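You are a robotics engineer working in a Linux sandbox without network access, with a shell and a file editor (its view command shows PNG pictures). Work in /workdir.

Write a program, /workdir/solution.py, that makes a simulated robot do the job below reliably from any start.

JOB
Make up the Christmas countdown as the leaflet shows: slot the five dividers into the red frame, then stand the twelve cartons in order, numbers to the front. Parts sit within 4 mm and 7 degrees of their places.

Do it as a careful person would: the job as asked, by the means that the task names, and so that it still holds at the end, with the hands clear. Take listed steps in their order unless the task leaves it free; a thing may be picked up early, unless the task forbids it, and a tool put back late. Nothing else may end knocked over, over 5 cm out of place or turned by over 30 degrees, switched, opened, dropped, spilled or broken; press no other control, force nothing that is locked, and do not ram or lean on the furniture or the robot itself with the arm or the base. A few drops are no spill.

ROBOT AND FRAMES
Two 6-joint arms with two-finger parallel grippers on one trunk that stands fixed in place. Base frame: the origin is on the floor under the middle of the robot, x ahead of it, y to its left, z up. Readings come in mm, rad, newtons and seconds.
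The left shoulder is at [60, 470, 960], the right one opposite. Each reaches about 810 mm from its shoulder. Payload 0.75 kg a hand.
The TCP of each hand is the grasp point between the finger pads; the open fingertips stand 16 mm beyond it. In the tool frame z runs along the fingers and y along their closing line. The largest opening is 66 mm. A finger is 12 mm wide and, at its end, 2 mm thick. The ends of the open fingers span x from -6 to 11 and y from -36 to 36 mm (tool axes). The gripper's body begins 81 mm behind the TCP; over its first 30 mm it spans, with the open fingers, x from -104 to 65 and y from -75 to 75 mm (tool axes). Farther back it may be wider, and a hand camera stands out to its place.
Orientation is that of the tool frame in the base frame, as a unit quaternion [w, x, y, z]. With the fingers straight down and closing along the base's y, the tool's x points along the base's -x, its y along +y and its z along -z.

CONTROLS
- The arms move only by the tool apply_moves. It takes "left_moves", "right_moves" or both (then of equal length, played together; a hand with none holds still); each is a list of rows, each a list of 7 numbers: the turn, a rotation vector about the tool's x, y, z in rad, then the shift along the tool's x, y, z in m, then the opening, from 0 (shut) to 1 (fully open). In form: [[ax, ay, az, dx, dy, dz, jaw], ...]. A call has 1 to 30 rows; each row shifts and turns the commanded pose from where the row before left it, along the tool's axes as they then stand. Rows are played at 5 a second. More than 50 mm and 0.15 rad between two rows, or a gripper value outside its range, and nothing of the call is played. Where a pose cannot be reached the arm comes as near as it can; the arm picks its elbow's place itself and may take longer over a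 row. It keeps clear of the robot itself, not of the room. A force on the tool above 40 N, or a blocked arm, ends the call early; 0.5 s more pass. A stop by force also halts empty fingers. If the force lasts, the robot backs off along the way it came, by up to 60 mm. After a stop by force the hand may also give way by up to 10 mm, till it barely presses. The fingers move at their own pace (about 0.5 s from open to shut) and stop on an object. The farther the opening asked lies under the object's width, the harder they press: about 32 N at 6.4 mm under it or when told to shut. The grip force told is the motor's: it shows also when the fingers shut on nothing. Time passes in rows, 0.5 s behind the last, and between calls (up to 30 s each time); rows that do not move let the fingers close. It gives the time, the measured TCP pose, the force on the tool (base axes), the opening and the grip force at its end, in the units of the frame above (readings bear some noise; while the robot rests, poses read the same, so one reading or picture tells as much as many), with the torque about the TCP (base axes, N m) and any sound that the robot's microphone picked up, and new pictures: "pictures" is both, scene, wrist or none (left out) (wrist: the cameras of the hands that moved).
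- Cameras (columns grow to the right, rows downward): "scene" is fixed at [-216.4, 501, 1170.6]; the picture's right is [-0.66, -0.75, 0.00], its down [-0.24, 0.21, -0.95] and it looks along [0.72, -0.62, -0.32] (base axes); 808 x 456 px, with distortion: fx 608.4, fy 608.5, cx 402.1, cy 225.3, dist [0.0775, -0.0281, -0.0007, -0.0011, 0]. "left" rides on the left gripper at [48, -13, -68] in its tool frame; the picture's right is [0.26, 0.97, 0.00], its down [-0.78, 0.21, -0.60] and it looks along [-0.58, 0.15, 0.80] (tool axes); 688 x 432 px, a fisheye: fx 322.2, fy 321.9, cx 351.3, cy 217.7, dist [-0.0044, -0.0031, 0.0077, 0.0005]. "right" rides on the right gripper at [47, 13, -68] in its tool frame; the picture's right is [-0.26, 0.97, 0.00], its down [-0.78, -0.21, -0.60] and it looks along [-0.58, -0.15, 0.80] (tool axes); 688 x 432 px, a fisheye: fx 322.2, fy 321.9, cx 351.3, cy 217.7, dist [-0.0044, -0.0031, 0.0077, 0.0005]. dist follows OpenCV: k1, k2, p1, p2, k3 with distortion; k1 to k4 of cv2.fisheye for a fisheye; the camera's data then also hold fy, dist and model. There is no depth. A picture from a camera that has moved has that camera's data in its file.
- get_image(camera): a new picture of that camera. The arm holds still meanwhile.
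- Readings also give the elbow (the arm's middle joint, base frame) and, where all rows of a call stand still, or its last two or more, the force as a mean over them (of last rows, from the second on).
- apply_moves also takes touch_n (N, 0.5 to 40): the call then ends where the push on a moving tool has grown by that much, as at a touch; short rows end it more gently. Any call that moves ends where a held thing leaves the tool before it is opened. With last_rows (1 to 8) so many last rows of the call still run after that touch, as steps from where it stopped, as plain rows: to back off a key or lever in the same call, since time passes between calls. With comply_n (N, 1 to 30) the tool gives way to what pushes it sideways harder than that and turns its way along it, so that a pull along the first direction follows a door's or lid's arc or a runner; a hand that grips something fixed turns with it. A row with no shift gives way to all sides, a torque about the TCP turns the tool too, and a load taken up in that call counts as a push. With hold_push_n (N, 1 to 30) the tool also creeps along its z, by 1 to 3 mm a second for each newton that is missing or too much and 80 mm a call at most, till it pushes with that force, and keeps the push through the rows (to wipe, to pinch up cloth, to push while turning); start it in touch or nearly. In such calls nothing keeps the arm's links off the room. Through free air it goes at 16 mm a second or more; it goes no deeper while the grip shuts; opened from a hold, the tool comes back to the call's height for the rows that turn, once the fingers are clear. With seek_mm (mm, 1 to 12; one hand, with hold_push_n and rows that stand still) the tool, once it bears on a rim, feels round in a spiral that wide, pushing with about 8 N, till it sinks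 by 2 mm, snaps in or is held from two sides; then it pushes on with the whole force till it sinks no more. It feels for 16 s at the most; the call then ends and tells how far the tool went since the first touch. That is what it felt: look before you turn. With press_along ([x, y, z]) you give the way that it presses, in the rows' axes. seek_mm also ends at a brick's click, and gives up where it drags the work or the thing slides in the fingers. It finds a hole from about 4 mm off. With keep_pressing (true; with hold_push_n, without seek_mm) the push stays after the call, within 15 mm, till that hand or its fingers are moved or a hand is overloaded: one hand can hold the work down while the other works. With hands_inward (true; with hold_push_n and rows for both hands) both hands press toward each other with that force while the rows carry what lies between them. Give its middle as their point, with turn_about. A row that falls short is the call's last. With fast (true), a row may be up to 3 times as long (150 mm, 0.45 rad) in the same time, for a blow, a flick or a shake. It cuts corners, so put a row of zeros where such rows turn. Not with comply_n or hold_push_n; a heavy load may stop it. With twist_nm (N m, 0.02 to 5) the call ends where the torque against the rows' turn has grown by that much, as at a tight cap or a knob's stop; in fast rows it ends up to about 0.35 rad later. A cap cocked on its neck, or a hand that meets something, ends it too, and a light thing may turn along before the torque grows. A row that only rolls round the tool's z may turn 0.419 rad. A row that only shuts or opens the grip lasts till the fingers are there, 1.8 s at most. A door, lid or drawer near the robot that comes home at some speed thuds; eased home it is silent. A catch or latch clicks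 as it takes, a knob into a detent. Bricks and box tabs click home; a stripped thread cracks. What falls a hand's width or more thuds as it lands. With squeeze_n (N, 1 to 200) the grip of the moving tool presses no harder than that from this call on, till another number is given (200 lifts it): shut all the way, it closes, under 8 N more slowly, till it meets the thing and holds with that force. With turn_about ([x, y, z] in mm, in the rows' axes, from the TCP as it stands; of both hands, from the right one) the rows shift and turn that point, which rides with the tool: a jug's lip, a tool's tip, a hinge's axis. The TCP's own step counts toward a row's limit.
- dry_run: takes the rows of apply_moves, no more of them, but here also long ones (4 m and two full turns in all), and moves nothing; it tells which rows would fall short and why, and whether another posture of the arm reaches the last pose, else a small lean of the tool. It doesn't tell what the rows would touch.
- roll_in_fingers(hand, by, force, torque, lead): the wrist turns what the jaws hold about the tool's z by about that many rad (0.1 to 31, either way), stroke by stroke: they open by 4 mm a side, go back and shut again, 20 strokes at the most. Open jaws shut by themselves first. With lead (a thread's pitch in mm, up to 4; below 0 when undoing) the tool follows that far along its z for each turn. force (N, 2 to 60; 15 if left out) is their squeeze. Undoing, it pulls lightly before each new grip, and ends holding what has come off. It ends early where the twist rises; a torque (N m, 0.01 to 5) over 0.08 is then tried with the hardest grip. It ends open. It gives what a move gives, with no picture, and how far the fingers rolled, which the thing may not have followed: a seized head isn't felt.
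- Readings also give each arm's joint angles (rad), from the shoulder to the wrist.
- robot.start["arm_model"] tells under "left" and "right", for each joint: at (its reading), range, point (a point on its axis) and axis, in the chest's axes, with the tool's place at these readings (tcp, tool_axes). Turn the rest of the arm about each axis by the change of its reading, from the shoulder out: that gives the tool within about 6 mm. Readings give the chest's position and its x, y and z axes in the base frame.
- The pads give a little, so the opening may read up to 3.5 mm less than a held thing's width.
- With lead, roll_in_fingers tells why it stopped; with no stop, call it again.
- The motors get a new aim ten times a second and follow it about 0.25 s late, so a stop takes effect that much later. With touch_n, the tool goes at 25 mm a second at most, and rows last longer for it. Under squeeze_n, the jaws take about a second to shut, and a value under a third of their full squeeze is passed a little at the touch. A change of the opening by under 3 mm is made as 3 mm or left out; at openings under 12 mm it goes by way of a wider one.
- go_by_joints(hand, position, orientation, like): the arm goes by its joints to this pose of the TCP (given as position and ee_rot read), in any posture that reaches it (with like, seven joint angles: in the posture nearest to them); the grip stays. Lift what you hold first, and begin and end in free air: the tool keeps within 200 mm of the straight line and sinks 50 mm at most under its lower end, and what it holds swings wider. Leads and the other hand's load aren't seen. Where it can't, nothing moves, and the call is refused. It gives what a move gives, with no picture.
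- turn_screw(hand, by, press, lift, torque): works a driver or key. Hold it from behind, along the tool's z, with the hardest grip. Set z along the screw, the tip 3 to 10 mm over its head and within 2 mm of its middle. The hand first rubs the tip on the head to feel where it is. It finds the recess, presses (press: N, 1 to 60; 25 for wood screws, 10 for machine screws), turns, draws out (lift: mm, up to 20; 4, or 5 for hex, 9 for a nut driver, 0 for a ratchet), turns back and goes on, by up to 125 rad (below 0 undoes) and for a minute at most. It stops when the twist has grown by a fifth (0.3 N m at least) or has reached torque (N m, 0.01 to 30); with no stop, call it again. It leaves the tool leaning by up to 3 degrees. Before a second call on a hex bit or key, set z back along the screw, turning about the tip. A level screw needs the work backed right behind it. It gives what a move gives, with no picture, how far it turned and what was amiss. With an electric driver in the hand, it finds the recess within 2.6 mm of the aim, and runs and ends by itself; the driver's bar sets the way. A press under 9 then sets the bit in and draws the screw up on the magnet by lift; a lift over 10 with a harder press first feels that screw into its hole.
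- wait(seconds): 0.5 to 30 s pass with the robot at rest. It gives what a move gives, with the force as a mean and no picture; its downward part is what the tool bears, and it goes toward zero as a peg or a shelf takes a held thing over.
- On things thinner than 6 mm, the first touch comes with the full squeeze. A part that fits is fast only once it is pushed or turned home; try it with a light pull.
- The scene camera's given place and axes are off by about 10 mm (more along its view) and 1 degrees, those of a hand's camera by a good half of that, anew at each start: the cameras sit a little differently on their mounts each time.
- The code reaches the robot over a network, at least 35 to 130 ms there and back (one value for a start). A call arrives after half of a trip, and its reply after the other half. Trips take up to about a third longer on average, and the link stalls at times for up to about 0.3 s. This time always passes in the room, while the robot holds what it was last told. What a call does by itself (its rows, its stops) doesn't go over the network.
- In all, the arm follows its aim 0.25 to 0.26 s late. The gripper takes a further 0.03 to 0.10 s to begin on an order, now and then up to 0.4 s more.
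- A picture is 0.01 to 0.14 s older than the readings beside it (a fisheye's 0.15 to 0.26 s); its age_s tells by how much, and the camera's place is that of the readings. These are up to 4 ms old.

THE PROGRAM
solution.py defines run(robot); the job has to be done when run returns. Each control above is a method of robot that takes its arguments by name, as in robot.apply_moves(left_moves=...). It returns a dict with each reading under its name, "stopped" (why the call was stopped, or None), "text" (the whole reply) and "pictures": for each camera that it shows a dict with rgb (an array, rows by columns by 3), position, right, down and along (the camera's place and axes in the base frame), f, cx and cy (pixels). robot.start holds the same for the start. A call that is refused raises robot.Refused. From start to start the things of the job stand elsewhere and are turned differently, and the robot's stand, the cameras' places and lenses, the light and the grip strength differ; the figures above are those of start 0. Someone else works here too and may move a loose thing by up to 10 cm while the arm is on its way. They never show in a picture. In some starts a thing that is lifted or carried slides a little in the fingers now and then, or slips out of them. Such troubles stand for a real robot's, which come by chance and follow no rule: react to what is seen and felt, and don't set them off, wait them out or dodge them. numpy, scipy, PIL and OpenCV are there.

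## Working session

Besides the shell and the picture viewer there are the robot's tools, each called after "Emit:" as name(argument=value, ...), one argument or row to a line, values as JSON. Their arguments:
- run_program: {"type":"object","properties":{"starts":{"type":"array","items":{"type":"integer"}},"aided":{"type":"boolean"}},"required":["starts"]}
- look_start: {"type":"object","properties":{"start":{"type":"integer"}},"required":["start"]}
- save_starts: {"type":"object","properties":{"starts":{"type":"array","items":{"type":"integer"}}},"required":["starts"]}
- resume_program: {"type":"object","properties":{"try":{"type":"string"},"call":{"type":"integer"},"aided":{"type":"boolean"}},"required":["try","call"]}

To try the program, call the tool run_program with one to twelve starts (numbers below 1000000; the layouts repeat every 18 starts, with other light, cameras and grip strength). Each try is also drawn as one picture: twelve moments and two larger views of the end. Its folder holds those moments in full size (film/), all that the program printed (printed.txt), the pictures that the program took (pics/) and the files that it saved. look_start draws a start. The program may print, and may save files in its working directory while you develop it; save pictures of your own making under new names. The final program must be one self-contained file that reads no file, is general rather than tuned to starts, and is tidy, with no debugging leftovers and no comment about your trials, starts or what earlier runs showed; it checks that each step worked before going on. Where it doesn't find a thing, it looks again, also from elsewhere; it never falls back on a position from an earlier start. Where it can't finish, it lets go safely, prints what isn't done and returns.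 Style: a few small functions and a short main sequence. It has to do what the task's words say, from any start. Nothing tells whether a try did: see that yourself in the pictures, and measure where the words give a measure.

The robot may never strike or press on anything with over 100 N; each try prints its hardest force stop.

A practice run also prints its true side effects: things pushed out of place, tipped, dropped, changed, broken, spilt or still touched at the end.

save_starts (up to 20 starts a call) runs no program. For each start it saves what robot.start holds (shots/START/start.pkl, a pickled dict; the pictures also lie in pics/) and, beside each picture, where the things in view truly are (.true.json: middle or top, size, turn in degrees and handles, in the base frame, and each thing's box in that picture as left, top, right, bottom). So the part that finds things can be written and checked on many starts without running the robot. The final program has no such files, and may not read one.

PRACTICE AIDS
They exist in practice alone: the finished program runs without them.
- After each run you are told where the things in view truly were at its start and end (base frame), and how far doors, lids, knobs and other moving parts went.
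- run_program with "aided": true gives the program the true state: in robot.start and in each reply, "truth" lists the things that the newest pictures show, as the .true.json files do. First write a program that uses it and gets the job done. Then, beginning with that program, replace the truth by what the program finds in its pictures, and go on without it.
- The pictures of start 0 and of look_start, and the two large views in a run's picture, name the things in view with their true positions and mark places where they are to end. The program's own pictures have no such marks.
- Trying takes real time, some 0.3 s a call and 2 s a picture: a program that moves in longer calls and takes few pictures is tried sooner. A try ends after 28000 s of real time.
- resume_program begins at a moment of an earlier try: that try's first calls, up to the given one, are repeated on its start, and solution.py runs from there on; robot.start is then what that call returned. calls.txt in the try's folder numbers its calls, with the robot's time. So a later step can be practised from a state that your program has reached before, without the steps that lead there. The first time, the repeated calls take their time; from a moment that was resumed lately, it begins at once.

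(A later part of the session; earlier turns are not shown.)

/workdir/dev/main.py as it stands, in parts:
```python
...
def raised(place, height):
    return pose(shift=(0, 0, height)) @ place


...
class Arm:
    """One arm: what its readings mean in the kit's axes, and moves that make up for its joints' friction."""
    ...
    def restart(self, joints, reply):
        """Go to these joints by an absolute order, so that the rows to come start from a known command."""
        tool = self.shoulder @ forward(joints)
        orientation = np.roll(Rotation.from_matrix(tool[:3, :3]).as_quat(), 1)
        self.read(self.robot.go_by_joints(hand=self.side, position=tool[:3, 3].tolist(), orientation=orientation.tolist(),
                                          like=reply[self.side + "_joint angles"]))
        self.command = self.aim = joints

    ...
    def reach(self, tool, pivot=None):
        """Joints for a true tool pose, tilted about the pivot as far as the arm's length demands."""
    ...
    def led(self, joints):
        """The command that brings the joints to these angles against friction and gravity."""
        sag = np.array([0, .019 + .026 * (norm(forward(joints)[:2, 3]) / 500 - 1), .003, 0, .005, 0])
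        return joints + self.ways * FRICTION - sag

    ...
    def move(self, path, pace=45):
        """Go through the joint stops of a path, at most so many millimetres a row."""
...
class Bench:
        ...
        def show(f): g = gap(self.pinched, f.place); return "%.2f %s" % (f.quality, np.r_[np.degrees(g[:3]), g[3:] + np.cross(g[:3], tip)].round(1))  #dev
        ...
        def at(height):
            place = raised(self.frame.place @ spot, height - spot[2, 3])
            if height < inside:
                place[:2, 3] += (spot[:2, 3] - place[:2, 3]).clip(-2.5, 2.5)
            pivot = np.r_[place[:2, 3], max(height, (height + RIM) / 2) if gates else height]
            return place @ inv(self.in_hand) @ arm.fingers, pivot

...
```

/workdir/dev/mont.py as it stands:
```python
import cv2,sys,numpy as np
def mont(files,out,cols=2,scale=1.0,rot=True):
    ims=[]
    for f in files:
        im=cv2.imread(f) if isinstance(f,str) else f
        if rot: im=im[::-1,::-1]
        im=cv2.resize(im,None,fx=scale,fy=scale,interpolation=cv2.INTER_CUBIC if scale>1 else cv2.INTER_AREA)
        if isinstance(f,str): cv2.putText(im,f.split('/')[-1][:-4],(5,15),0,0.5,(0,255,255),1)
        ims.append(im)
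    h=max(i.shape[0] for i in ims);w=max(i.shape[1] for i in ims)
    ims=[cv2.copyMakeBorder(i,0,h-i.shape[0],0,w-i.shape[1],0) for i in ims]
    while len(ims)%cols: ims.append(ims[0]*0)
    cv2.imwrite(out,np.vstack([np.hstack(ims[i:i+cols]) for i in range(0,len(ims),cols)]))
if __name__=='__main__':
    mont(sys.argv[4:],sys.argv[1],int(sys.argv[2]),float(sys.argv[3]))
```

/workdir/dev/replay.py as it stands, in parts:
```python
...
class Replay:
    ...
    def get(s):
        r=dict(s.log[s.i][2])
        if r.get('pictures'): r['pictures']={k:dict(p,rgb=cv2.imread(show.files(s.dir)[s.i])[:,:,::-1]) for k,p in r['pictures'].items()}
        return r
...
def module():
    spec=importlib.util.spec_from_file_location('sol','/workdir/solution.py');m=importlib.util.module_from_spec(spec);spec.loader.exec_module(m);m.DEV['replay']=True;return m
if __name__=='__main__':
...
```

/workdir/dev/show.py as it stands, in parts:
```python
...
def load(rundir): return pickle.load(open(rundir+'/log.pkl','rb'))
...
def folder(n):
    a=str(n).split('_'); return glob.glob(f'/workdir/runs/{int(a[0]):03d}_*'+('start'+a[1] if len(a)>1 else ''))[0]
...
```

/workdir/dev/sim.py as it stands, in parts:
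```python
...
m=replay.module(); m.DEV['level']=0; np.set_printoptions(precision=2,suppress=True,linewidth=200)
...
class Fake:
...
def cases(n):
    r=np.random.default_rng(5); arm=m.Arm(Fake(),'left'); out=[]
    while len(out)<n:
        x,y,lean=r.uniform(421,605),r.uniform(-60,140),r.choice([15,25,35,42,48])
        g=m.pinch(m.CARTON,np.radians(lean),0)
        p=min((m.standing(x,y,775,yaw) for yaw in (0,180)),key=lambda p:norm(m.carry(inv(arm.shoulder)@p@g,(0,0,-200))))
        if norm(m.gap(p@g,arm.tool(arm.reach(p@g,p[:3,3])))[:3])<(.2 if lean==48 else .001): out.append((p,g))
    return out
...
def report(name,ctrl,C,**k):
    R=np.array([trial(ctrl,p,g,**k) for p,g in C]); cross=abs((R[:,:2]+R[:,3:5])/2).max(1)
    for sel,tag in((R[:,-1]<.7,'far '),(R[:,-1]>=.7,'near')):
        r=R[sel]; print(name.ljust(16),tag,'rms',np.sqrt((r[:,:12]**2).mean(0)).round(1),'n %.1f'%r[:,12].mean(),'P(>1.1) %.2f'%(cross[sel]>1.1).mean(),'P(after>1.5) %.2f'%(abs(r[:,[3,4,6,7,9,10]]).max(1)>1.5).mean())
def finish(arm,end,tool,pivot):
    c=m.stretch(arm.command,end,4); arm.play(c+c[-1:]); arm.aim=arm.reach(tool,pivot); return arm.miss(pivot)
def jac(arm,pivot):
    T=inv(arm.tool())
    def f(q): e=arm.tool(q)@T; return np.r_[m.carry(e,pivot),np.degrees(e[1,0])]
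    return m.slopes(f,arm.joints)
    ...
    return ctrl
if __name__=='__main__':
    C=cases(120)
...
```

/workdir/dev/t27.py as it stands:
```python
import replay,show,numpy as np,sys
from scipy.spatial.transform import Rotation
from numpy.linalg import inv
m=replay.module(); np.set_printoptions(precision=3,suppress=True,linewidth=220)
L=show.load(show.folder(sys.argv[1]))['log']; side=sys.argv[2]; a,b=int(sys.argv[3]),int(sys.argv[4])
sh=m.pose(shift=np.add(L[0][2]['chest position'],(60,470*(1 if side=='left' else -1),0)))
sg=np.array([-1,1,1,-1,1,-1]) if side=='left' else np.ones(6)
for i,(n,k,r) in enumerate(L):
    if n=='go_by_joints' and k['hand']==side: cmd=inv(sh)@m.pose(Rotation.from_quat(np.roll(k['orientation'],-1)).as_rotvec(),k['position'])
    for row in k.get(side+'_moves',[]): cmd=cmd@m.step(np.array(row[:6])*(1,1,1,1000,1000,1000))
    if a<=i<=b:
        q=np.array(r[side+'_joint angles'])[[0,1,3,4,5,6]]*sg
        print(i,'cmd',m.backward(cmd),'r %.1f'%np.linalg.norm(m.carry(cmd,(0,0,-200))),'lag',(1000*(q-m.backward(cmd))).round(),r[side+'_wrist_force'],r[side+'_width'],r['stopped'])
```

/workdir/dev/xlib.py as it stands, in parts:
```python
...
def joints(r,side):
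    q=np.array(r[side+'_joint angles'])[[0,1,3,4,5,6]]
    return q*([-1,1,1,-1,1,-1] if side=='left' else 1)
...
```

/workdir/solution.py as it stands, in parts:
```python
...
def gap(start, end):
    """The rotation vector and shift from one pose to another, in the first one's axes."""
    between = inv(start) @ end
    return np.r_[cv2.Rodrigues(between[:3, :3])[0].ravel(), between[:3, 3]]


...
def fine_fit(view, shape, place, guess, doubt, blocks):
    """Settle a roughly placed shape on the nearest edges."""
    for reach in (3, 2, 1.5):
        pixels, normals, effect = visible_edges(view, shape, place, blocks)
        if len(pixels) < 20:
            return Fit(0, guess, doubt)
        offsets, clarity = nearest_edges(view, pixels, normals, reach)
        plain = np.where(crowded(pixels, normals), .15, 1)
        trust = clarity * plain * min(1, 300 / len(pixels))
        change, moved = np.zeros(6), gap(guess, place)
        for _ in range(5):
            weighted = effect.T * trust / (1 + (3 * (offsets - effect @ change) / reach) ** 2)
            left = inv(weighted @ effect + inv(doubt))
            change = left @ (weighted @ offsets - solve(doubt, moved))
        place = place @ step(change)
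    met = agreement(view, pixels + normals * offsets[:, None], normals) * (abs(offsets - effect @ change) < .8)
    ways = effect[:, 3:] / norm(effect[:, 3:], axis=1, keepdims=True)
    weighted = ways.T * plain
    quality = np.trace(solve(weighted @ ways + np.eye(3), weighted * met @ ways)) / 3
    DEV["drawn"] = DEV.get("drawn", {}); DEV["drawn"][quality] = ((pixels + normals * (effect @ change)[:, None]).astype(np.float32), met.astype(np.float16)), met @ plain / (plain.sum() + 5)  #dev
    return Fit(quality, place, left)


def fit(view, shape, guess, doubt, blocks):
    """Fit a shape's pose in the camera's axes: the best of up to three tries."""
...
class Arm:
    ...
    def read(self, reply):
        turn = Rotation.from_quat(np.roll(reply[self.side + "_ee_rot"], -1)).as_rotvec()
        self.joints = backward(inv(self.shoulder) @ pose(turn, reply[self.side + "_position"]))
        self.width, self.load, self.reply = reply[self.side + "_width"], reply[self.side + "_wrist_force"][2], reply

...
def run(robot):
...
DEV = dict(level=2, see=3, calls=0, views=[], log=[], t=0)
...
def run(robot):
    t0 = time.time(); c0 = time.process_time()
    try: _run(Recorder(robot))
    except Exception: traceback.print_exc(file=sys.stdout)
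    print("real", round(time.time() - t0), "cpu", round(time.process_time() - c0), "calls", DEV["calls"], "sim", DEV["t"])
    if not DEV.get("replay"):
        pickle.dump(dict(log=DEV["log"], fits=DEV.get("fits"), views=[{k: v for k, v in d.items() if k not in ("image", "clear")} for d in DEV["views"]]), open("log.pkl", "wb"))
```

```bash
cd /workdir && for s in 4 2 11 0; do echo == $s; grep -B1 SLID runs/018_start$s/notes.txt | grep "in hand" | sed -E 's/ +/ /g; s/\[ /[/g'; done; echo; sed -n '/^\[165 /,/^\[221 /p' runs/018_start2/notes.txt | sed -E 's/ +/ /g; s/\[ /[/g; s/bias \[[^]]*\]//; s/ sd .*at/ at/' | cut -c1-130; grep -E "candidate|assigned" runs/018_start4/notes.txt | sed -E 's/ +/ /g; s/\[ /[/g' | head -18
```

```text
== 4
[180 318] in hand 0.18 [-0.2 0.1 0.6 -0.7 0.1 -0.4] 0.39 [-3.6 0.9 -0.4 0. -0.4 -5.5] shift 10.0
[351 590] in hand 0.37 [-0.5 -0. -0.6 0.1 -0.2 0.3] 0.41 [-2.7 -0.5 0.7 -0.1 -2.5 -0.7] shift 5.0
[390 653] in hand 0.49 [-2.1 0.1 -0.6 -0. -1.7 0.3] 0.63 [-3.5 -0. 0.2 0. -1.1 0.5] shift 1.3
[416 694] in hand 0.47 [-0.2 -0.5 0.2 -0.1 0.5 -0.6] 0.51 [-0.3 -0.7 0.2 -0.2 0.5 -0.7] shift 0.2
[430 711] in hand 0.48 [-0.3 -0.1 0.2 0.1 -0.1 -0.2] 0.52 [-0.7 -0.1 0.2 0.2 -0.2 -0.3] shift 0.5
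[507 820] in hand 0.43 [-0.1 0.6 -0.2 -0.1 0.3 0.2] 0.47 [1.8 -0.1 1.8 0. 0.5 0.2] shift 3.1
[621 1012] in hand 0.54 [-0.2 -0.4 0.3 0.1 -0.3 -0.4] 0.59 [-0.3 -0.6 0.3 0. -0.5 -0.5] shift 0.3
[634 1028] in hand 0.47 [-0.2 0. -0.1 -0.1 0.4 0.4] 0.51 [-1.3 -0. -0. -0.2 0.8 0.8] shift 1.1
== 2
[411 695] in hand 0.26 [-0. -0.4 0.6 0.1 -0.7 0.1] 0.59 [0.5 -0.2 -0.3 -0.1 -0.1 -4.6] shift 5.0
[481 801] in hand 0.44 [0.2 0.1 -0.2 -0. -0. 0.1] 0.49 [1.1 0.2 -0.2 0. -0.1 -0.1] shift 0.9
== 11
[299 506] in hand 0.47 [0.2 0.3 -0.2 0.1 -0.3 0.3] 0.52 [0.8 0.4 -0.3 0.1 -0.4 0.1] shift 0.6
[314 536] in hand 0.27 [0.1 -0.3 0.4 0.3 -0.2 -0.6] 0.69 [2.6 -0.1 0. 0.1 -1.3 -5.7] shift 6.2
[512 846] in hand 0.47 [-0.3 -0.6 0.3 -0.1 0.3 0.4] 0.52 [-0.9 -0.7 0.4 -0.2 0.8 0.9] shift 0.9
== 0
[92 183] in hand 0.44 [1. -0.8 1.1 -0. -0.6 1.3] 0.65 [4.8 0.1 -0.1 -0.1 0.5 0.4] shift 8.9
[276 467] in hand 0.64 [0. 0. -0.6 -0.1 -0.8 -0. ] 0.72 [0.7 0.1 -1.2 -0. -1.3 -0.2] shift 0.8

[63 133] candidate [-24.8 -150.38 0.17] -5 [0.51 0.53 0.48] [-0.85 -1.25 -0.61]
[63 133] candidate [60.08 -300.32 -0.3 ] 4 [0.5 0.43 0.49] [-0.27 -1.48 -1.31]
[63 133] candidate [-24.83 -225.26 -0.42] 13 [0.54 0.47 0.48] [-1.22 -0.67 -1.09]
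[63 133] candidate [-25.51 149.59 0.55] -8 [0.45 0.46 0.55] [-0.08 -0.13 -0.32]
[63 133] candidate [-24.7 -300.65 0.08] -8 [0.48 0.52 0.46] [-1.44 -1.02 -0.47]
[63 133] candidate [-24.13 224.66 0.89] 11 [0.54 0.48 0.44] [-0.11 -0.69 -1.73]
[63 133] candidate [-14.81 293.85 0.32] -90 [0.5 0.53 0.48] [-0.27 -0.47 -1.19]
[63 133] candidate [-191.39 225.41 0.01] 0 [0.14 0.2 0.15] [-0.4 -0.35 -0.25]
[63 133] candidate [59.86 150.34 0.4 ] 4 [0.41 0.49 0.66] [-0.05 -0.05 -0.05]
[63 133] candidate [47.03 -145.2 -0.19] 22 [0.5 0.49 0.39] [-1.46 -0.56 -0.55]
[63 133] candidate [60.05 -225.21 -0.03] -15 [0.49 0.45 0.47] [-0.58 -0.54 -0.46]
[63 133] candidate [-219.97 190.96 0.75] 0 [0.11 0.14 0.09] [-0.03 -0.04 -0.04]
[63 133] candidate [60.53 225.45 0.69] -4 [0.52 0.43 0.51] [-0.13 -0.57 -0.38]
[63 133] candidate [-198.93 -56.24 0.05] 0 [0.1 0.18 0.16] [-0.34 -0.25 -0.1 ]
[63 133] candidate [-126.92 227.53 -0.23] 0 [0.17 0.12 0.15] [-0.56 -0.51 -0.36]
[63 133] candidate [-201.16 37.45 0.84] -1 [0.11 0.23 0.2 ] [-0.41 -0.33 -0.18]
[63 133] candidate [-221. 202.84 -0.33] -2 [0.09 0.11 0.12] [-0.09 -0.08 -0.09]
[63 133] assigned carton 1 (red) (array([627.9, -216.1, 749.9]), 4.7) 0.04
```

```bash
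cd /workdir && cat > dev/part.sh <<'E'
#!/bin/bash
# lines of a run between two call numbers
awk -v a=$2 -v b=$3 '{n=substr($1,2)+0; if(n>=a&&n<=b)print}' /workdir/runs/$1/notes.txt | grep -v "candidate\|see trial" | sed -E 's/ +/ /g; s/\[ /[/g; s/bias \[[^]]*\] //; s/ sd .*at/ at/' | cut -c1-${4:-135}
E
chmod +x dev/part.sh; dev/part.sh 018_start2 147 216; echo; dev/part.sh 018_start11 190 218
```

```text
[147 286] ease 23.9 [0.1 0.9 -1.4 0.3] fz 0.6 elbow 1.18
[148 287] ease 23.7 [-0.1 0.7 -1.1 0.3] fz 0.3 elbow 1.18
[149 289] ease 20.1 [-0.5 -0.6 3.2 0.1] fz 4.2 elbow 1.18
[150 290] ease 18.7 [-0.2 -0.6 0.1 0.1] fz 3.5 elbow 1.18
[151 291] ease 16.5 [0.6 0.7 1.5 -0. ] fz 3.7 elbow 1.18
[152 292] in hand 0.29 [0.3 -0.6 0.5 0. -0. 0.5] 0.38 [0.8 -0.5 0.4 0.1 2. 1.1] shift 2.5
[152 292] frame right 1 0.31 [-0.12 -0.43 0.07] [7.77 0.27 -1.69] at [-0.3 -0.27 -0.36]
[152 292] frame right 9 0.19 [2.19 8.04 -2.2 ] [34.66 -12.98 18.28] at [-0.3 -0.27 -0.36]
[152 292] down dip 0.0 end 4.0 foot 5.7 [1.23 -0.78 2.74] [0.3 0.08 -0.03]
[156 298] frame right 1 0.55 [0.03 0.11 -0.02] [-1.31 0.41 0.74] at [-0.3 -0.27 -0.36]
[156 298] see short divider 0.35 [-0.14 -1.37 0.12] [0.18 0.1 0.21]
[156 298] RESULT short divider True 0.35 [0.18 0.1 0.21] [-0.14 -1.37 0.12] frame [-0.41 -0.78 0.72]
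[156 298] plan short divider right lean 42 along -8 cost 5 (3 + 2) direct 5 to [0. 0. 3.] twist 180
[158 305] frame right 1 0 [0. 0. 0.] [0. 0. 0.] at [-0.41 -0.78 0.72]
[158 305] frame right 9 0 [0. 0. 0.] [0. 0. 0.] at [-0.41 -0.78 0.72]
[158 305] see short divider 0.46 [-0.02 0.44 0.22] [-1.3 -2.26 -0.03]
[160 309] ease 32.6 [0.2 -0.9 0.2 -0.1] fz 3.7 elbow 0.93
[161 310] ease 26.6 [-0.1 -1.7 -1.4 -0.2] fz 4.3 elbow 0.93
[162 311] ease 20.6 [1.2 -0.9 0.9 -0.1] fz 4.1 elbow 0.93
[163 313] pinched 1.7 lean 42.5 along -7.9 height 21.4 lateral -0.9
[166 322] in hand 0.33 [0.2 -0.7 0.4 -0.2 0.1 0. ] 0.36 [0.9 -0.8 0.1 -0.4 -3.4 -0.5] shift 3.8
[166 322] frame right 1 0.61 [-0.08 0.02 -0.03] [-0.21 0.11 -0.03] at [-0.41 -0.78 0.72]
[168 325] ease 40.0 [-0. -0.4 0.8 0.1] fz 3.7 elbow 1.48
[169 326] in hand 0.31 [0.1 -0.8 0.4 -0.2 0. 0.2] 0.37 [-0.3 -0.8 0.5 -0.1 -2.5 0.5] shift 2.7
[169 326] frame right 1 0.6 [-0.09 0.05 0.02] [-0.3 -0.31 0.07] at [-0.43 -0.75 0.82]
[170 327] ease 36.0 [-0.3 0.8 1.1 0. ] fz 3.3 elbow 1.47
[171 328] ease 33.5 [-0.2 1. 3.4 -0. ] fz 3.7 elbow 1.47
[172 329] ease 32.5 [-0.2 0.3 -0.1 0. ] fz 3.7 elbow 1.47
[173 330] ease 27.7 [-0.9 -0.7 -1.2 0.1] fz 4.4 elbow 1.47
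[174 331] ease 25.9 [-0.7 -0.6 -0.4 0.2] fz 4.8 elbow 1.47
[175 332] ease 24.7 [0.6 1.6 1.9 0. ] fz 3.8 elbow 1.47
[176 333] ease 24.2 [0.3 1.5 0.8 0.1] fz 4.4 elbow 1.47
[177 334] ease 23.9 [0.6 1.5 0.7 0.2] fz 4.4 elbow 1.47
[178 335] ease 23.7 [0.1 -0.1 -1.2 0.2] fz 3.3 elbow 1.47
[179 336] ease 20.1 [0.7 -0.2 3.9 0.4] fz 9.4 elbow 1.47
[180 337] in hand 0.28 [0.2 -0.3 0.4 -0.2 -0. 0.4] 0.27 [0.8 -0.3 0.2 -0.2 6.8 0.4] shift 7.1
[180 337] frame right 1 0.59 [-0.04 0.06 0. ] [-0.61 0.07 -0.71] at [-0.44 -0.77 0.92]
[180 337] BLOCKED dip 0.0 end 4.0 foot 15.4 [-0.46 -0.13 12.44] [-0.07 0.63 0.46]
[183 341] in hand 0.29 [0.2 -0.7 0.4 -0.2 0.1 0.1] 0.31 [0.7 -0.7 0.2 -0.3 -2.7 -0.1] shift 2.9
[183 341] frame right 1 0.61 [-0.03 -0.07 0.04] [-0.11 0.19 -0.01] at [-0.48 -0.1 1.28]
[185 344] ease 40.0 [-0.2 0.6 -0.1 0. ] fz 2.3 elbow 1.47
[186 345] in hand 0.30 [0.1 -0.7 0.5 -0.2 -0. 0.2] 0.35 [-0.7 -0.7 0.7 -0. -2.6 0.8] shift 3.2
[186 345] frame right 1 0.49 [-0.08 0.08 -0. ] [-0.16 -0.23 -0. ] at [-0.43 -0.1 1.37]
[187 346] ease 36.0 [0.3 0.6 1.3 0.1] fz 3.9 elbow 1.47
[188 347] ease 33.5 [0.6 0.8 0.9 0.1] fz 3.5 elbow 1.47
[189 348] ease 28.7 [-0. 0.5 -0.2 0.3] fz 2.2 elbow 1.47
[190 350] ease 25.9 [-1.1 -0.7 -0.4 0.3] fz 3.4 elbow 1.47
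[191 351] ease 24.7 [-1.2 -0.9 -1.8 0.3] fz 4.7 elbow 1.46
[192 352] ease 24.2 [-0.6 -0.2 -0.7 0.1] fz 4.1 elbow 1.46
[193 353] ease 20.8 [-0. -0.2 2.7 0.1] fz 7.9 elbow 1.46
[194 354] ease 19.2 [1.6 1.4 5.6 0.3] fz 11.5 elbow 1.46
[195 355] in hand 0.29 [0.2 -0.1 0.5 -0.2 -0. 0.3] 0.29 [0.4 -0.1 0.4 -0.2 -0. 0.3] shift 0.3
[195 355] frame right 1 0.55 [-0.07 -0.11 0.03] [-1.81 0.19 -1.69] at [-0.46 -0.09 1.39]
[195 355] BLOCKED dip 0.0 end 4.0 foot 15.2 [-0.16 0.25 12.25] [0.02 0.16 0.25]
[198 359] in hand 0.34 [0.1 -0.7 0.4 -0.2 -0. 0.1] 0.32 [0.6 -0.8 0.2 -0.3 -2.8 -0. ] shift 2.9
[198 359] frame right 1 0.62 [0. -0.04 0.07] [0.19 -0.02 0.06] at [-0.34 1.64 2.87]
[200 362] ease 40.0 [0.7 0.5 2.5 0.2] fz 3.2 elbow 1.46
[201 363] in hand 0.30 [0. -0.7 0.5 -0.2 -0. 0.3] 0.33 [-0.5 -0.7 0.6 -0. -2.5 0.8] shift 2.9
[201 363] frame right 1 0.62 [-0.1 -0. 0.03] [-0.35 0.05 -0.09] at [-0.3 1.6 2.8]
[202 365] ease 36.0 [0.4 1.6 3.5 0.1] fz 2.8 elbow 1.46
[203 366] ease 36.0 [-0.2 2. 1.4 0.3] fz 3.3 elbow 1.46
[204 367] ease 33.5 [0.1 0.8 0.2 0.2] fz 3.8 elbow 1.46
[205 368] ease 32.5 [-0.5 -1.7 -2. -0.1] fz 2.6 elbow 1.46
[206 369] ease 32.0 [-1.5 -1.2 -2.5 0.2] fz 2.5 elbow 1.46
[207 370] ease 31.5 [-1.3 -1. -1.8 -0. ] fz 2.4 elbow 1.46
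[208 371] ease 26.4 [0.4 2.8 3.3 0.4] fz 3.8 elbow 1.46
[209 372] ease 25.9 [-0.5 1.3 0.3 0.1] fz 3.1 elbow 1.45
[210 373] ease 24.7 [-0.2 0.1 0.6 -0. ] fz 3.8 elbow 1.45
[211 374] ease 22.0 [-0.1 -1. -0. 0. ] fz 4.2 elbow 1.46
[212 375] ease 19.0 [-0.4 -1.2 -0.4 -0.1] fz 3.8 elbow 1.45
[213 377] ease 16.5 [2.7 3.4 2.6 -0.2] fz 3.5 elbow 1.45
[214 378] ease 16.5 [1.7 1.4 0.3 -0.2] fz 1.9 elbow 1.46
[215 378] in hand 0.25 [0.4 -0.6 0.4 0. -0.4 0.8] 0.37 [0.5 -0.5 0.3 0.1 -2.2 1.2] shift 1.8
[215 378] frame right 1 0.42 [0.12 0.63 -0.17] [0.36 0.14 1.34] at [-0.3 1.63 2.93]
[215 378] down dip 0.0 end 4.0 foot 4.8 [-0.3 -1.55 1.76] [0.38 -0.17 0.29]

[190 343] ease 33.5 [-0.5 -0.2 -1.4 -0.3] fz 3.0 elbow 1.13
[191 344] ease 27.6 [0.6 0.9 2.3 -0.4] fz 3.3 elbow 1.13
[192 346] ease 25.9 [0.5 1.3 1.1 -0.4] fz 4.0 elbow 1.13
[193 347] ease 24.6 [-1.4 -0.7 -1.1 0. ] fz 1.9 elbow 1.14
[194 348] ease 24.1 [-0.9 -0.3 -1.1 0.1] fz 3.4 elbow 1.14
[195 349] ease 23.9 [-1. -0.6 -1.9 0. ] fz 2.3 elbow 1.14
[196 350] ease 23.6 [-1. -0.7 -1.9 0. ] fz 2.3 elbow 1.14
[197 351] ease 19.7 [0.9 2.2 5.3 0. ] fz 6.2 elbow 1.14
[198 352] ease 19.3 [1.3 2.6 5.6 0.3] fz 8.5 elbow 1.14
[199 353] in hand 0.26 [0.1 -0.1 -0.1 -0.1 0.1 0.2] 0.27 [-0.5 0.2 -0. 0.1 -10.4 2.5] shift 11.1
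[199 353] frame right 1 0.62 [-0.06 -0.27 0.3 ] [0.12 -0.16 -0.35] at [0.09 -0.23 2.91]
[199 353] BLOCKED dip -0.0 end 4.0 foot 15.5 [2.62 -1.04 12.51] [-0.7 -1.07 0.04]
[202 358] in hand 0.31 [0.1 -0.1 -0.1 -0.1 0.1 0.2] 0.29 [1.4 -0. -0.3 -0. 0.6 0.7] shift 2.2
[202 358] frame right 1 0.7 [-0.03 0.17 -0.25] [-0.11 -0.21 0.03] at [0.48 -0.15 3.04]
[204 360] ease 40.0 [-0.4 -0.5 -0.8 -0.1] fz 2.9 elbow 1.12
[205 361] in hand 0.32 [0.1 -0.2 -0.2 -0.1 0.1 0.2] 0.31 [1.2 -0.1 -0.3 -0.1 0.7 0.7] shift 2.0
[205 361] frame right 1 0.63 [0. 0.04 -0.03] [0.02 0.05 0.02] at [0.34 -0.02 2.97]
[206 362] ease 36.0 [-0.2 0.4 0.3 -0.1] fz 4.0 elbow 1.12
[207 363] ease 33.5 [0.4 0.9 0.9 -0.1] fz 4.4 elbow 1.12
[208 364] ease 32.5 [0.3 0.6 1.4 -0.1] fz 3.9 elbow 1.12
[209 365] ease 28.5 [0.3 1. 0.2 -0.1] fz 3.8 elbow 1.13
[210 366] ease 25.9 [-0.4 0.1 0.4 -0.1] fz 4.0 elbow 1.14
[211 367] ease 24.6 [-0.4 -0.1 0.1 0. ] fz 3.8 elbow 1.14
[212 369] ease 21.7 [-0.1 0.4 1.2 0. ] fz 4.0 elbow 1.14
[213 370] ease 19.3 [-0. 0.5 1.1 0.1] fz 3.7 elbow 1.14
[214 371] ease 16.8 [-1.3 1. 0.6 0.1] fz 3.8 elbow 1.16
[215 372] in hand 0.36 [0.1 -0.2 -0.2 -0.1 0.1 0.4] 0.36 [1.3 0.1 -0.4 0.1 1.1 2. ] shift 3.2
[215 372] frame right 1 0.63 [0. -0.12 0.1 ] [1.49 0.37 0.76] at [0.32 -0.03 2.95]
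[215 372] down dip -0.0 end 4.0 foot 5.2 [-0.27 0.36 2.18] [-0.22 -0.66 -0.16]
```

```bash
cd /workdir/dev && cat > stat.py <<'E'
import re,sys,glob,numpy as np
np.set_printoptions(precision=2,suppress=True,linewidth=200)
def nums(s): return np.array([float(x) for x in re.findall(r'-?\d+\.?\d*(?:e[-+]?\d+)?',s)])
rows=[]
for d in sorted(sum((glob.glob(f'/workdir/runs/{int(a):03d}_*') for a in sys.argv[1:]),[])):
    if d.endswith('018_start14'): continue
    seq=[];name=''
    for l in open(d+'/notes.txt'):
        b=l.split('] ',1)[1]
        if b.startswith('plan'): name=b; seq=[]
        elif b.startswith('pinched'): seq=[]
        elif 'ease' in b[:9]: v=nums(b); seq.append(np.r_[v[:5],v[-2:]])
        elif b.startswith(('down','BLOCKED')):
            s=np.array(seq); seq=[]
            if 'carton' in name and nums(b)[1]>3 and nums(b)[0]<.5:
                k=np.flatnonzero(s[:,0]>31.2)[-1]
                if k+1<len(s): rows.append(np.r_[s[k,1:4],s[k+1,1:4],abs(s[k+1:,1:3]).max(),k+1,s[k,-1],b[0]=='B',abs(s[0,1:3]).max()])
R=np.array(rows)
for sel,t in((R[:,8]<.8,'far'),(R[:,8]>=.8,'near')):
    r=R[sel]; print(t,len(r),'mean',r[:,:6].mean(0),'rms',np.sqrt((r[:,:6]**2).mean(0)),'n %.1f'%r[:,7].mean(),'P(cross>1.1) %.2f'%(abs((r[:,:2]+r[:,3:5])/2).max(1)>1.1).mean(),'after>1.5 %.2f'%(r[:,6]>1.5).mean(),'blocked',r[:,9].sum(),'first %.2f'%r[:,10].mean())
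E
mv stat.py stats.py; python stats.py 18; cat > t34.py <<'E'
from sim import *
def make(gain=.7,lo=-1.2,hi=1.2,dead=.4,zw=1,used=(1,1,0,1,1,1),soft=False):
    used=np.array(used,float)
    def ctrl(arm,tool,pivot):
        miss=arm.miss(pivot); J=jac(arm,pivot)*used
        z=miss[2]-np.clip(miss[2],lo,hi) if soft else miss[2]*(not lo<miss[2]<hi)
        miss=miss*(abs(miss)>dead); miss[2]=z*zw
        dq=-gain*(J.T@solve(J@J.T+np.diag([1e3,1e3,1e3,100]),miss)); st=arm.state; st['b']=st.get('b',0)+dq
        return finish(arm,arm.led(arm.reach(tool,pivot))+st['b'],tool,pivot)
    return ctrl
def trial(ctrl,p,g,heights=(11,7,4.5)):
    arm=m.Arm(Fake(),'left'); at=lambda h:(m.raised(p,h)@g,p[:3,3]+(0,0,h))
    arm.restart(arm.reach(*at(110)),arm.reply); arm.move([arm.reach(*at(46))]); arm.move([arm.reach(*at(16))],pace=15); arm.state={}
    n=0
    for h in heights: miss=ctrl(arm,*at(h)); n+=1
    for h2 in (3.5,3,2.5):
        if abs(miss[:2]).max()<.8: break
        h=h2; miss=ctrl(arm,*at(h)); n+=1
    out=[miss[:3]]
    for k in range(3): h=h+miss[2]-6; miss=ctrl(arm,*at(h)); out.append(miss[:3])
    return np.r_[np.ravel(out),n,arm.joints[2]]
import sim; sim.trial=trial
if __name__=='__main__':
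  C=cases(150)
  report('now',make(),C)
  report('no up',make(lo=-9),C)
  report('soft',make(lo=-2,hi=1,soft=True),C)
  report('gain.5',make(gain=.5,lo=-9),C)
  report('gain.35',make(gain=.35,lo=-9,dead=0),C)
E
python t34.py
```

```text
far 12 mean [-0.17  0.18 -1.38  0.52  0.1   3.81] rms [0.42 0.82 2.46 0.98 0.71 4.71] n 5.1 P(cross>1.1) 0.00 after>1.5 0.50 blocked 1.0 first 1.53
near 25 mean [ 0.02  0.04 -0.32  0.67  0.02  1.44] rms [0.48 0.35 1.01 1.1  0.63 2.31] n 3.7 P(cross>1.1) 0.04 after>1.5 0.32 blocked 1.0 first 1.31
now              far  rms [0.5 0.3 1.5 1.1 0.7 2.3 1.2 0.5 2.5 1.2 0.9 2.4] n 3.5 P(>1.1) 0.08 P(after>1.5) 0.50
now              near rms [0.5 0.4 0.9 0.8 0.7 1.4 0.9 0.7 1.2 1.  0.6 1.3] n 3.6 P(>1.1) 0.04 P(after>1.5) 0.29
no up            far  rms [0.4 0.4 3.8 1.3 0.9 4.  1.1 0.9 4.8 0.9 0.5 3.2] n 3.9 P(>1.1) 0.17 P(after>1.5) 0.42
no up            near rms [0.5 0.4 2.3 1.  0.6 2.4 1.  0.6 2.6 0.9 0.7 2.8] n 3.6 P(>1.1) 0.04 P(after>1.5) 0.33
soft             far  rms [0.5 0.4 3.  0.9 0.7 2.8 1.1 0.7 2.1 1.  0.9 2.3] n 3.6 P(>1.1) 0.00 P(after>1.5) 0.46
soft             near rms [0.5 0.4 1.5 1.  0.6 1.3 0.9 0.7 1.4 0.9 0.6 1.3] n 3.7 P(>1.1) 0.03 P(after>1.5) 0.34
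gain.5           far  rms [0.4 0.5 5.3 1.3 1.1 4.8 0.8 0.8 2.2 1.  0.6 2.6] n 4.4 P(>1.1) 0.17 P(after>1.5) 0.58
gain.5           near rms [0.5 0.4 2.3 0.9 0.7 2.4 0.9 0.7 2.5 0.8 0.6 2.6] n 3.6 P(>1.1) 0.03 P(after>1.5) 0.26
gain.35          far  rms [0.7 0.8 4.1 1.2 0.8 3.8 0.6 0.8 3.5 1.3 0.9 3.6] n 4.0 P(>1.1) 0.17 P(after>1.5) 0.33
gain.35          near rms [0.5 0.4 2.7 0.8 0.6 2.7 0.8 0.6 2.5 1.  0.6 2.7] n 3.9 P(>1.1) 0.02 P(after>1.5) 0.23
```

```bash
cd /workdir/dev && cat t17.py; sed -n '/^\[26[0-9] /,/^\[289 /p' ../runs/018_start0/notes.txt | sed -E 's/ +/ /g; s/\[ /[/g; s/ sd .*at/ at/' | cut -c1-130 | grep ease; python t27.py 18_0 left 276 285; python -c "
import show
L=show.load(show.folder('18_0'))['log']
import json
for j in L[0][2]['arm_model']['left']['joints'] if 'joints' in L[0][2]['arm_model']['left'] else L[0][2]['arm_model']['left'].items(): print(j)"
```

```text
import replay,numpy as np,time,sys
m=replay.module(); m.DEV['level']=1
# planner on ideal layouts
class R:
    start={'chest position':[0,0,960],'left_joint angles':0,'right_joint angles':0}
    def go_by_joints(s,hand,position,orientation,like): return {hand+'_ee_rot':orientation,hand+'_position':position,hand+'_width':66}
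spots={1:(60,-300),2:(-25,150),3:(-25,-225),4:(60,225),5:(60,-150),6:(-25,300),7:(60,150),8:(-25,-300),9:(-25,225),10:(-25,-150),11:(60,300),12:(60,-225)}
for cx,cy in [(563,80),(563,30),(563,-20),(513,30),(463,-70)]:
    print('layout',cx,cy)
    b=m.Bench(R())
    for a in b.arms: a.base=m.pose(shift=(-cx,-cy,-746))@a.shoulder
    b.add_furniture()
    for p,xy in zip(b.parts,[(-130,0),(-185,0),(-120,225),(-180,225),(-140,-225)]+[spots[k] for k in range(1,13)]): p.place=m.standing(*xy)
    b.fixed+=[m.Thing('stand',m.STAND,p.place) for p in b.parts[:5]]
    t=time.time()
    for p in b.parts:
        for _ in range(3):
            s,e=b.plan(p); p.place=e.place
            if e.place[2,3]: break
    print(time.time()-t)
[265 453] ease 65.0 [1.3 0.9 -0.2 0.2] bias [-2. 2. 0. -1. -1. -1.] fz 4.2 elbow 1.13
[266 454] ease 59.0 [-0.3 1.8 -2.9 0.2] bias [-3. 2. 0. -2. 0. -3.] fz 4.1 elbow 1.13
[267 455] ease 53.0 [-0.8 2.1 -2.5 0.1] bias [-5. -1. 0. -3. -3. -1.] fz 4.9 elbow 1.13
[268 456] ease 53.0 [-0.7 0.9 -2.4 0.1] bias [-8. -4. 0. -4. -11. 4.] fz 3.2 elbow 1.13
[269 457] ease 53.0 [0.7 -0.5 -2. 0.5] bias [-9. -6. 0. -4. -14. 6.] fz 1.0 elbow 1.13
[275 466] ease 41.1 [0. 0.7 -0.8 -0. ] bias [-0. -4. 0. -1. 1. -2.] fz 2.8 elbow 0.54
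[277 468] ease 37.1 [1.9 1.1 -2.6 0.1] bias [-1. -3. 0. -2. -0. -1.] fz 0.8 elbow 0.57
[278 469] ease 34.6 [0.1 0.3 -2.6 0.2] bias [-2. -6. 0. -4. 4. -7.] fz -0.4 elbow 0.58
[279 470] ease 27.5 [0. 0.5 2.7 0.1] bias [-1. -8. 0. -5. 6. -9.] fz 1.7 elbow 0.59
[280 471] ease 25.9 [1. -0.7 3.6 0.1] bias [-2. -6. 0. -4. 3. -6.] fz 3.1 elbow 0.60
[281 473] ease 24.6 [1. 0.7 -0.3 0.4] bias [-2. -2. 0. -4. 3. -7.] fz 3.2 elbow 0.62
[282 474] ease 21.5 [1.5 0.4 2.9 -0.1] bias [-4. -2. 0. -2. 5. -4.] fz 3.9 elbow 0.62
[283 475] ease 20.0 [0. 0.9 0.3 -0.1] bias [-4. 1. 0. -2. 6. -6.] fz 2.7 elbow 0.64
[284 476] ease 18.0 [0.2 1. -0.4 0. ] bias [-5. 1. 0. -2. 4. -5.] fz 2.9 elbow 0.66
276 cmd [-0.443  1.17   0.56  -0.892  1.11   1.473] r 595.8 lag [ -2.  31. -31.  19.  19. -21.] [-15.2, 7.9, 4.2] 1.8 None
277 cmd [-0.444  1.168  0.58  -0.905  1.086  1.469] r 594.7 lag [ -1.  28. -18.  17.   7.  -8.] [9.3, -3.3, 0.8] 1.8 None
278 cmd [-0.445  1.166  0.588 -0.912  1.085  1.473] r 594.2 lag [ -0.  30. -12.  11.   4.  -2.] [11.5, -4.3, -0.4] 1.8 None
279 cmd [-0.444  1.166  0.616 -0.93   1.065  1.509] r 592.5 lag [ -1.  28. -26.  22.  14. -22.] [7.7, -2.5, 1.7] 1.8 None
280 cmd [-0.446  1.17   0.626 -0.937  1.053  1.526] r 591.9 lag [  1.  24. -20.  14.  10. -13.] [3.5, -1.8, 3.1] 1.8 None
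281 cmd [-0.45   1.173  0.634 -0.938  1.047  1.528] r 591.3 lag [  1.  23. -16.  13.   7. -11.] [-14.7, 7.2, 3.2] 1.8 None
282 cmd [-0.451  1.174  0.655 -0.952  1.031  1.563] r 590.0 lag [  2.  27. -34.  18.  16. -20.] [3.0, -0.6, 3.9] 1.8 None
283 cmd [-0.452  1.178  0.667 -0.961  1.023  1.579] r 589.1 lag [  3.  23. -26.  22.  14. -20.] [3.9, -1.0, 2.7] 1.8 None
284 cmd [-0.453  1.178  0.682 -0.973  1.008  1.603] r 588.1 lag [  3.  21. -21.  20.  11. -18.] [5.0, -1.0, 2.9] 1.8 None
285 cmd [-0.453  1.178  0.682 -0.973  1.008  1.603] r 588.1 lag [  3.  21. -21.  20.  11. -16.] [4.1, -2.2, 2.1] 1.8 None
('at', [0.8868, 0.18117, 0.0, 1.35071, 0.00087, 1.62612, 0.88279])
('range', [[-3.05433, 3.05433], [-1.81514, 1.22173], [0.0, 0.0], [0.03491, 3.10669], [-3.05433, 3.05433], [-1.8326, 2.19911], [-3.05433, 3.05433]])
('point', [[60.0, 470.0, -48.1], [60.0, 470.0, 0.0], [60.0, 470.0, 0.0], [131.2, 382.7, 284.4], [257.5, 227.8, 292.2], [320.6, 150.4, 296.1], [319.5, 151.7, 191.3]])
('axis', [[0.0, 0.0, -1.0], [0.775, 0.6319, 0.0], [0.0, 0.0, 0.0], [0.775, 0.6319, 0.0], [-0.6315, 0.7744, -0.039], [0.775, 0.6319, -0.0009], [0.011, -0.0121, 0.9999]])
('slides', [False, False, False, False, False, False, False])
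('tcp', [318.5, 152.8, 96.3])
('tool_axes', [[-0.9999, 0.0032, 0.0103], [0.0033, 0.9999, 0.012], [-0.0102, 0.0121, -0.9999]])
```

```bash
cd /workdir/dev && cat > t35.py <<'E'
import replay,show,sys,pickle,types,numpy as np
n=sys.argv[1]; last=int(sys.argv[2])
src=open(show.folder(n)+'/solution.py').read()
src=src.replace('''    DEV["drawn"] = DEV.get(''','''    DEV.setdefault("eig",{})[quality]=np.sort(np.linalg.eigvals(solve(weighted @ ways + np.eye(3), weighted * met @ ways)).real), np.linalg.eigvalsh(weighted @ ways)[0]\n    DEV["drawn"] = DEV.get(''')
m=types.ModuleType('sol'); exec(src,m.__dict__); m.DEV['replay']=True; m.DEV['level']=0
r=replay.Replay(n,True); r.mod=m; out=[]; fit=m.fit
def f(view,shape,guess,doubt,blocks):
    g=fit(view,shape,guess,doubt,blocks); name={m.FRAME:'frame',m.CARTON:'carton',m.LONG:'long',m.SHORT:'short'}.get(shape,'fingers')
    caller=sys._getframe(1).f_code.co_name; caller2=sys._getframe(2).f_code.co_name
    if g.quality: out.append((n,m.DEV['calls'],name,caller,caller2,g.quality,*m.DEV['eig'][g.quality],np.linalg.norm(m.gap(guess,g.place)[3:])))
    if m.DEV['calls']>last: raise KeyboardInterrupt
    return g
m.fit=f
try: m.run(r)
except KeyboardInterrupt: pass
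pickle.dump(out,open(f'eig_{n}.pkl','wb'))
E
(python t35.py 18_4 700 & python t35.py 18_2 700; wait; python t35.py 18_15 125 & python t35.py 18_14 140; wait) | tail -4; cat > t36.py <<'E'
import pickle,glob,numpy as np
np.set_printoptions(precision=2,suppress=True,linewidth=200)
A=sum((pickle.load(open(f,'rb')) for f in sorted(glob.glob('eig_*.pkl'))),[])
for a in A:
    if a[2]=='frame' and a[5]>.3 and (a[5]<.52 or a[6][0]<.3): print(a[0],a[1],'%.2f'%a[5],a[6],'geo %.2f'%a[6].prod()**(1/3),'sup %.0f'%a[7],'moved %.1f'%a[8])
E
python t36.py
```

```text
real 88 cpu 87 calls 592 sim 990.8
real 100 cpu 104 calls 669 sim 1087.5
long divider is not where it was
18_14 39 0.57 [0.14 0.76 0.81] geo 0.44 sup 1 moved 0.6
18_14 52 0.52 [0.19 0.59 0.8 ] geo 0.44 sup 2 moved 0.7
18_14 54 0.60 [0.26 0.76 0.78] geo 0.53 sup 3 moved 0.3
18_14 87 0.50 [0.02 0.67 0.81] geo 0.24 sup 66 moved 11.2
18_14 91 0.45 [0.11 0.6  0.62] geo 0.35 sup 21 moved 1.3
18_14 93 0.55 [0.3  0.52 0.82] geo 0.50 sup 4 moved 6.7
18_14 102 0.47 [0.03 0.67 0.73] geo 0.23 sup 27 moved 3.4
18_14 105 0.52 [0.17 0.66 0.72] geo 0.43 sup 71 moved 1.1
18_14 121 0.54 [0.19 0.7  0.73] geo 0.46 sup 71 moved 7.8
18_14 125 0.41 [0.05 0.52 0.66] geo 0.25 sup 47 moved 1.9
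18_14 125 0.41 [0.2  0.33 0.7 ] geo 0.36 sup 39 moved 10.1
18_14 127 0.42 [0.16 0.44 0.66] geo 0.36 sup 1 moved 6.1
18_14 135 0.32 [0.07 0.28 0.6 ] geo 0.23 sup 51 moved 2.4
18_15 38 0.45 [0.01 0.6  0.74] geo 0.15 sup 0 moved 1.5
18_15 40 0.52 [0.14 0.63 0.8 ] geo 0.41 sup 1 moved 1.0
18_15 44 0.51 [0.33 0.5  0.7 ] geo 0.49 sup 10 moved 0.6
18_15 55 0.58 [0.18 0.77 0.8 ] geo 0.48 sup 1 moved 1.0
18_15 74 0.50 [0.34 0.51 0.64] geo 0.48 sup 26 moved 0.2
18_15 91 0.48 [0.32 0.45 0.66] geo 0.46 sup 23 moved 0.5
18_15 94 0.57 [0.21 0.62 0.87] geo 0.49 sup 0 moved 0.5
18_15 115 0.43 [0.07 0.47 0.75] geo 0.29 sup 67 moved 12.4
18_15 119 0.34 [0.09 0.38 0.54] geo 0.26 sup 58 moved 0.5
18_15 119 0.39 [0.25 0.35 0.58] geo 0.37 sup 46 moved 8.0
18_15 121 0.38 [0.09 0.47 0.58] geo 0.29 sup 52 moved 0.8
18_15 121 0.36 [0.19 0.23 0.65] geo 0.30 sup 40 moved 8.4
18_15 126 0.34 [0.03 0.36 0.64] geo 0.18 sup 5 moved 1.1
18_2 37 0.41 [0.   0.48 0.75] geo 0.08 sup 0 moved 2.0
18_2 39 0.57 [0.09 0.8  0.83] geo 0.39 sup 1 moved 1.9
18_2 52 0.48 [0.02 0.69 0.73] geo 0.22 sup 1 moved 1.7
18_2 54 0.56 [0.22 0.68 0.77] geo 0.49 sup 2 moved 0.9
18_2 96 0.53 [0.19 0.58 0.8 ] geo 0.45 sup 1 moved 0.4
18_2 152 0.31 [0.08 0.19 0.68] geo 0.21 sup 9 moved 7.3
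18_2 186 0.49 [0.34 0.41 0.73] geo 0.47 sup 23 moved 0.2
18_2 215 0.42 [0.25 0.36 0.65] geo 0.39 sup 22 moved 1.8
18_2 260 0.51 [0.02 0.67 0.84] geo 0.20 sup 0 moved 0.6
18_2 288 0.51 [0.39 0.47 0.67] geo 0.50 sup 4 moved 0.3
18_2 329 0.50 [0.37 0.52 0.63] geo 0.49 sup 4 moved 1.8
18_2 337 0.47 [0.14 0.51 0.75] geo 0.38 sup 11 moved 0.8
18_2 347 0.55 [0.28 0.6  0.77] geo 0.50 sup 14 moved 0.6
18_2 401 0.50 [0.28 0.55 0.68] geo 0.47 sup 2 moved 1.3
18_2 414 0.61 [0.16 0.78 0.89] geo 0.48 sup 0 moved 0.6
18_2 442 0.50 [0.09 0.56 0.85] geo 0.35 sup 0 moved 0.4
18_2 454 0.54 [0.19 0.59 0.83] geo 0.45 sup 1 moved 0.1
18_2 458 0.50 [0.26 0.44 0.81] geo 0.45 sup 2 moved 0.3
18_2 511 0.54 [0.2  0.69 0.73] geo 0.46 sup 17 moved 0.3
18_2 524 0.42 [0.08 0.55 0.63] geo 0.30 sup 1 moved 0.4
18_2 535 0.54 [0.22 0.66 0.75] geo 0.48 sup 1 moved 0.5
18_2 539 0.46 [0.1  0.47 0.81] geo 0.34 sup 1 moved 0.1
18_2 542 0.50 [0.03 0.72 0.75] geo 0.25 sup 0 moved 0.9
18_2 560 0.53 [0.07 0.68 0.84] geo 0.35 sup 0 moved 0.3
18_2 564 0.44 [0.06 0.54 0.73] geo 0.29 sup 0 moved 0.4
18_2 575 0.52 [0.4  0.54 0.62] geo 0.51 sup 3 moved 0.7
18_2 578 0.47 [0.33 0.49 0.6 ] geo 0.46 sup 1 moved 0.5
18_2 587 0.50 [0.23 0.43 0.83] geo 0.44 sup 1 moved 0.3
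18_2 591 0.37 [0.13 0.44 0.54] geo 0.31 sup 0 moved 0.3
18_2 591 0.31 [-0.    0.23  0.7 ] geo nan sup 1 moved 1.6
18_4 4 0.49 [0.38 0.41 0.69] geo 0.48 sup 15 moved 14.5
18_4 34 0.51 [0.45 0.48 0.59] geo 0.50 sup 32 moved 0.2
18_4 40 0.42 [0.14 0.33 0.8 ] geo 0.33 sup 1 moved 1.2
18_4 42 0.51 [0.27 0.44 0.81] geo 0.46 sup 9 moved 0.4
18_4 44 0.48 [0.33 0.44 0.69] geo 0.46 sup 7 moved 0.6
18_4 46 0.46 [0.33 0.49 0.54] geo 0.45 sup 5 moved 0.1
18_4 53 0.44 [0.01 0.51 0.8 ] geo 0.17 sup 0 moved 1.6
18_4 55 0.44 [0.16 0.51 0.65] geo 0.38 sup 1 moved 0.7
18_4 57 0.50 [0.26 0.46 0.78] geo 0.46 sup 9 moved 0.6
18_4 61 0.51 [0.37 0.5  0.66] geo 0.49 sup 7 moved 0.7
18_4 96 0.51 [0.33 0.41 0.8 ] geo 0.48 sup 4 moved 0.3
18_4 118 0.49 [0.08 0.6  0.78] geo 0.34 sup 54 moved 8.3
18_4 122 0.43 [0.09 0.53 0.66] geo 0.32 sup 39 moved 3.0
18_4 124 0.36 [0.02 0.35 0.72] geo 0.17 sup 1 moved 2.1
18_4 124 0.44 [0.19 0.43 0.71] geo 0.38 sup 1 moved 3.4
18_4 132 0.38 [0.27 0.28 0.6 ] geo 0.36 sup 35 moved 2.4
18_4 135 0.39 [0.23 0.32 0.63] geo 0.36 sup 39 moved 2.7
18_4 257 0.57 [0.27 0.57 0.86] geo 0.51 sup 1 moved 0.4
18_4 293 0.43 [0.15 0.36 0.77] geo 0.35 sup 0 moved 0.4
18_4 320 0.54 [0.27 0.53 0.82] geo 0.49 sup 4 moved 0.9
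18_4 351 0.55 [0.2  0.61 0.83] geo 0.47 sup 0 moved 0.4
18_4 376 0.54 [0.23 0.61 0.79] geo 0.48 sup 1 moved 0.3
18_4 407 0.44 [0.02 0.48 0.81] geo 0.19 sup 0 moved 0.2
18_4 447 0.50 [0.17 0.49 0.83] geo 0.41 sup 2 moved 0.4
18_4 460 0.59 [0.27 0.67 0.84] geo 0.53 sup 1 moved 0.4
18_4 464 0.48 [0.17 0.44 0.82] geo 0.39 sup 3 moved 0.5
18_4 489 0.53 [0.27 0.58 0.73] geo 0.49 sup 1 moved 0.3
18_4 577 0.44 [0.08 0.56 0.67] geo 0.31 sup 0 moved 0.8
18_4 581 0.41 [0.11 0.48 0.64] geo 0.33 sup 0 moved 0.2
18_4 583 0.41 [0.06 0.41 0.75] geo 0.26 sup 0 moved 1.0
18_4 583 0.43 [0.07 0.39 0.81] geo 0.28 sup 0 moved 1.0
18_4 587 0.41 [0.07 0.48 0.67] geo 0.28 sup 0 moved 1.0
18_4 587 0.40 [0.07 0.46 0.67] geo 0.28 sup 0 moved 1.0
18_4 589 0.39 [0.01 0.52 0.63] geo 0.15 sup 1 moved 0.3
18_4 589 0.40 [0.01 0.56 0.62] geo 0.16 sup 1 moved 0.3
18_4 593 0.46 [0.29 0.49 0.61] geo 0.44 sup 3 moved 0.5
18_4 598 0.43 [0.36 0.43 0.5 ] geo 0.43 sup 4 moved 0.5
18_4 602 0.50 [0.03 0.65 0.82] geo 0.24 sup 0 moved 0.9
18_4 604 0.49 [0.12 0.64 0.71] geo 0.38 sup 0 moved 0.2
18_4 608 0.45 [0.11 0.46 0.76] geo 0.34 sup 1 moved 0.1
18_4 610 0.58 [0.27 0.67 0.81] geo 0.53 sup 1 moved 0.3
18_4 613 0.43 [0.04 0.59 0.66] geo 0.26 sup 0 moved 0.9
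18_4 621 0.33 [0.06 0.41 0.51] geo 0.23 sup 1 moved 0.2
18_4 621 0.31 [0.04 0.37 0.53] geo 0.19 sup 1 moved 1.0
18_4 634 0.49 [0.06 0.6  0.8 ] geo 0.30 sup 0 moved 0.6
18_4 638 0.49 [0.2  0.45 0.82] geo 0.42 sup 1 moved 0.3/workdir/dev/t36.py:5: RuntimeWarning: invalid value encountered in scalar power
  if a[2]=='frame' and a[5]>.3 and (a[5]<.52 or a[6][0]<.3): print(a[0],a[1],'%.2f'%a[5],a[6],'geo %.2f'%a[6].prod()**(1/3),'sup %.0f'%a[7],'moved %.1f'%a[8])
```

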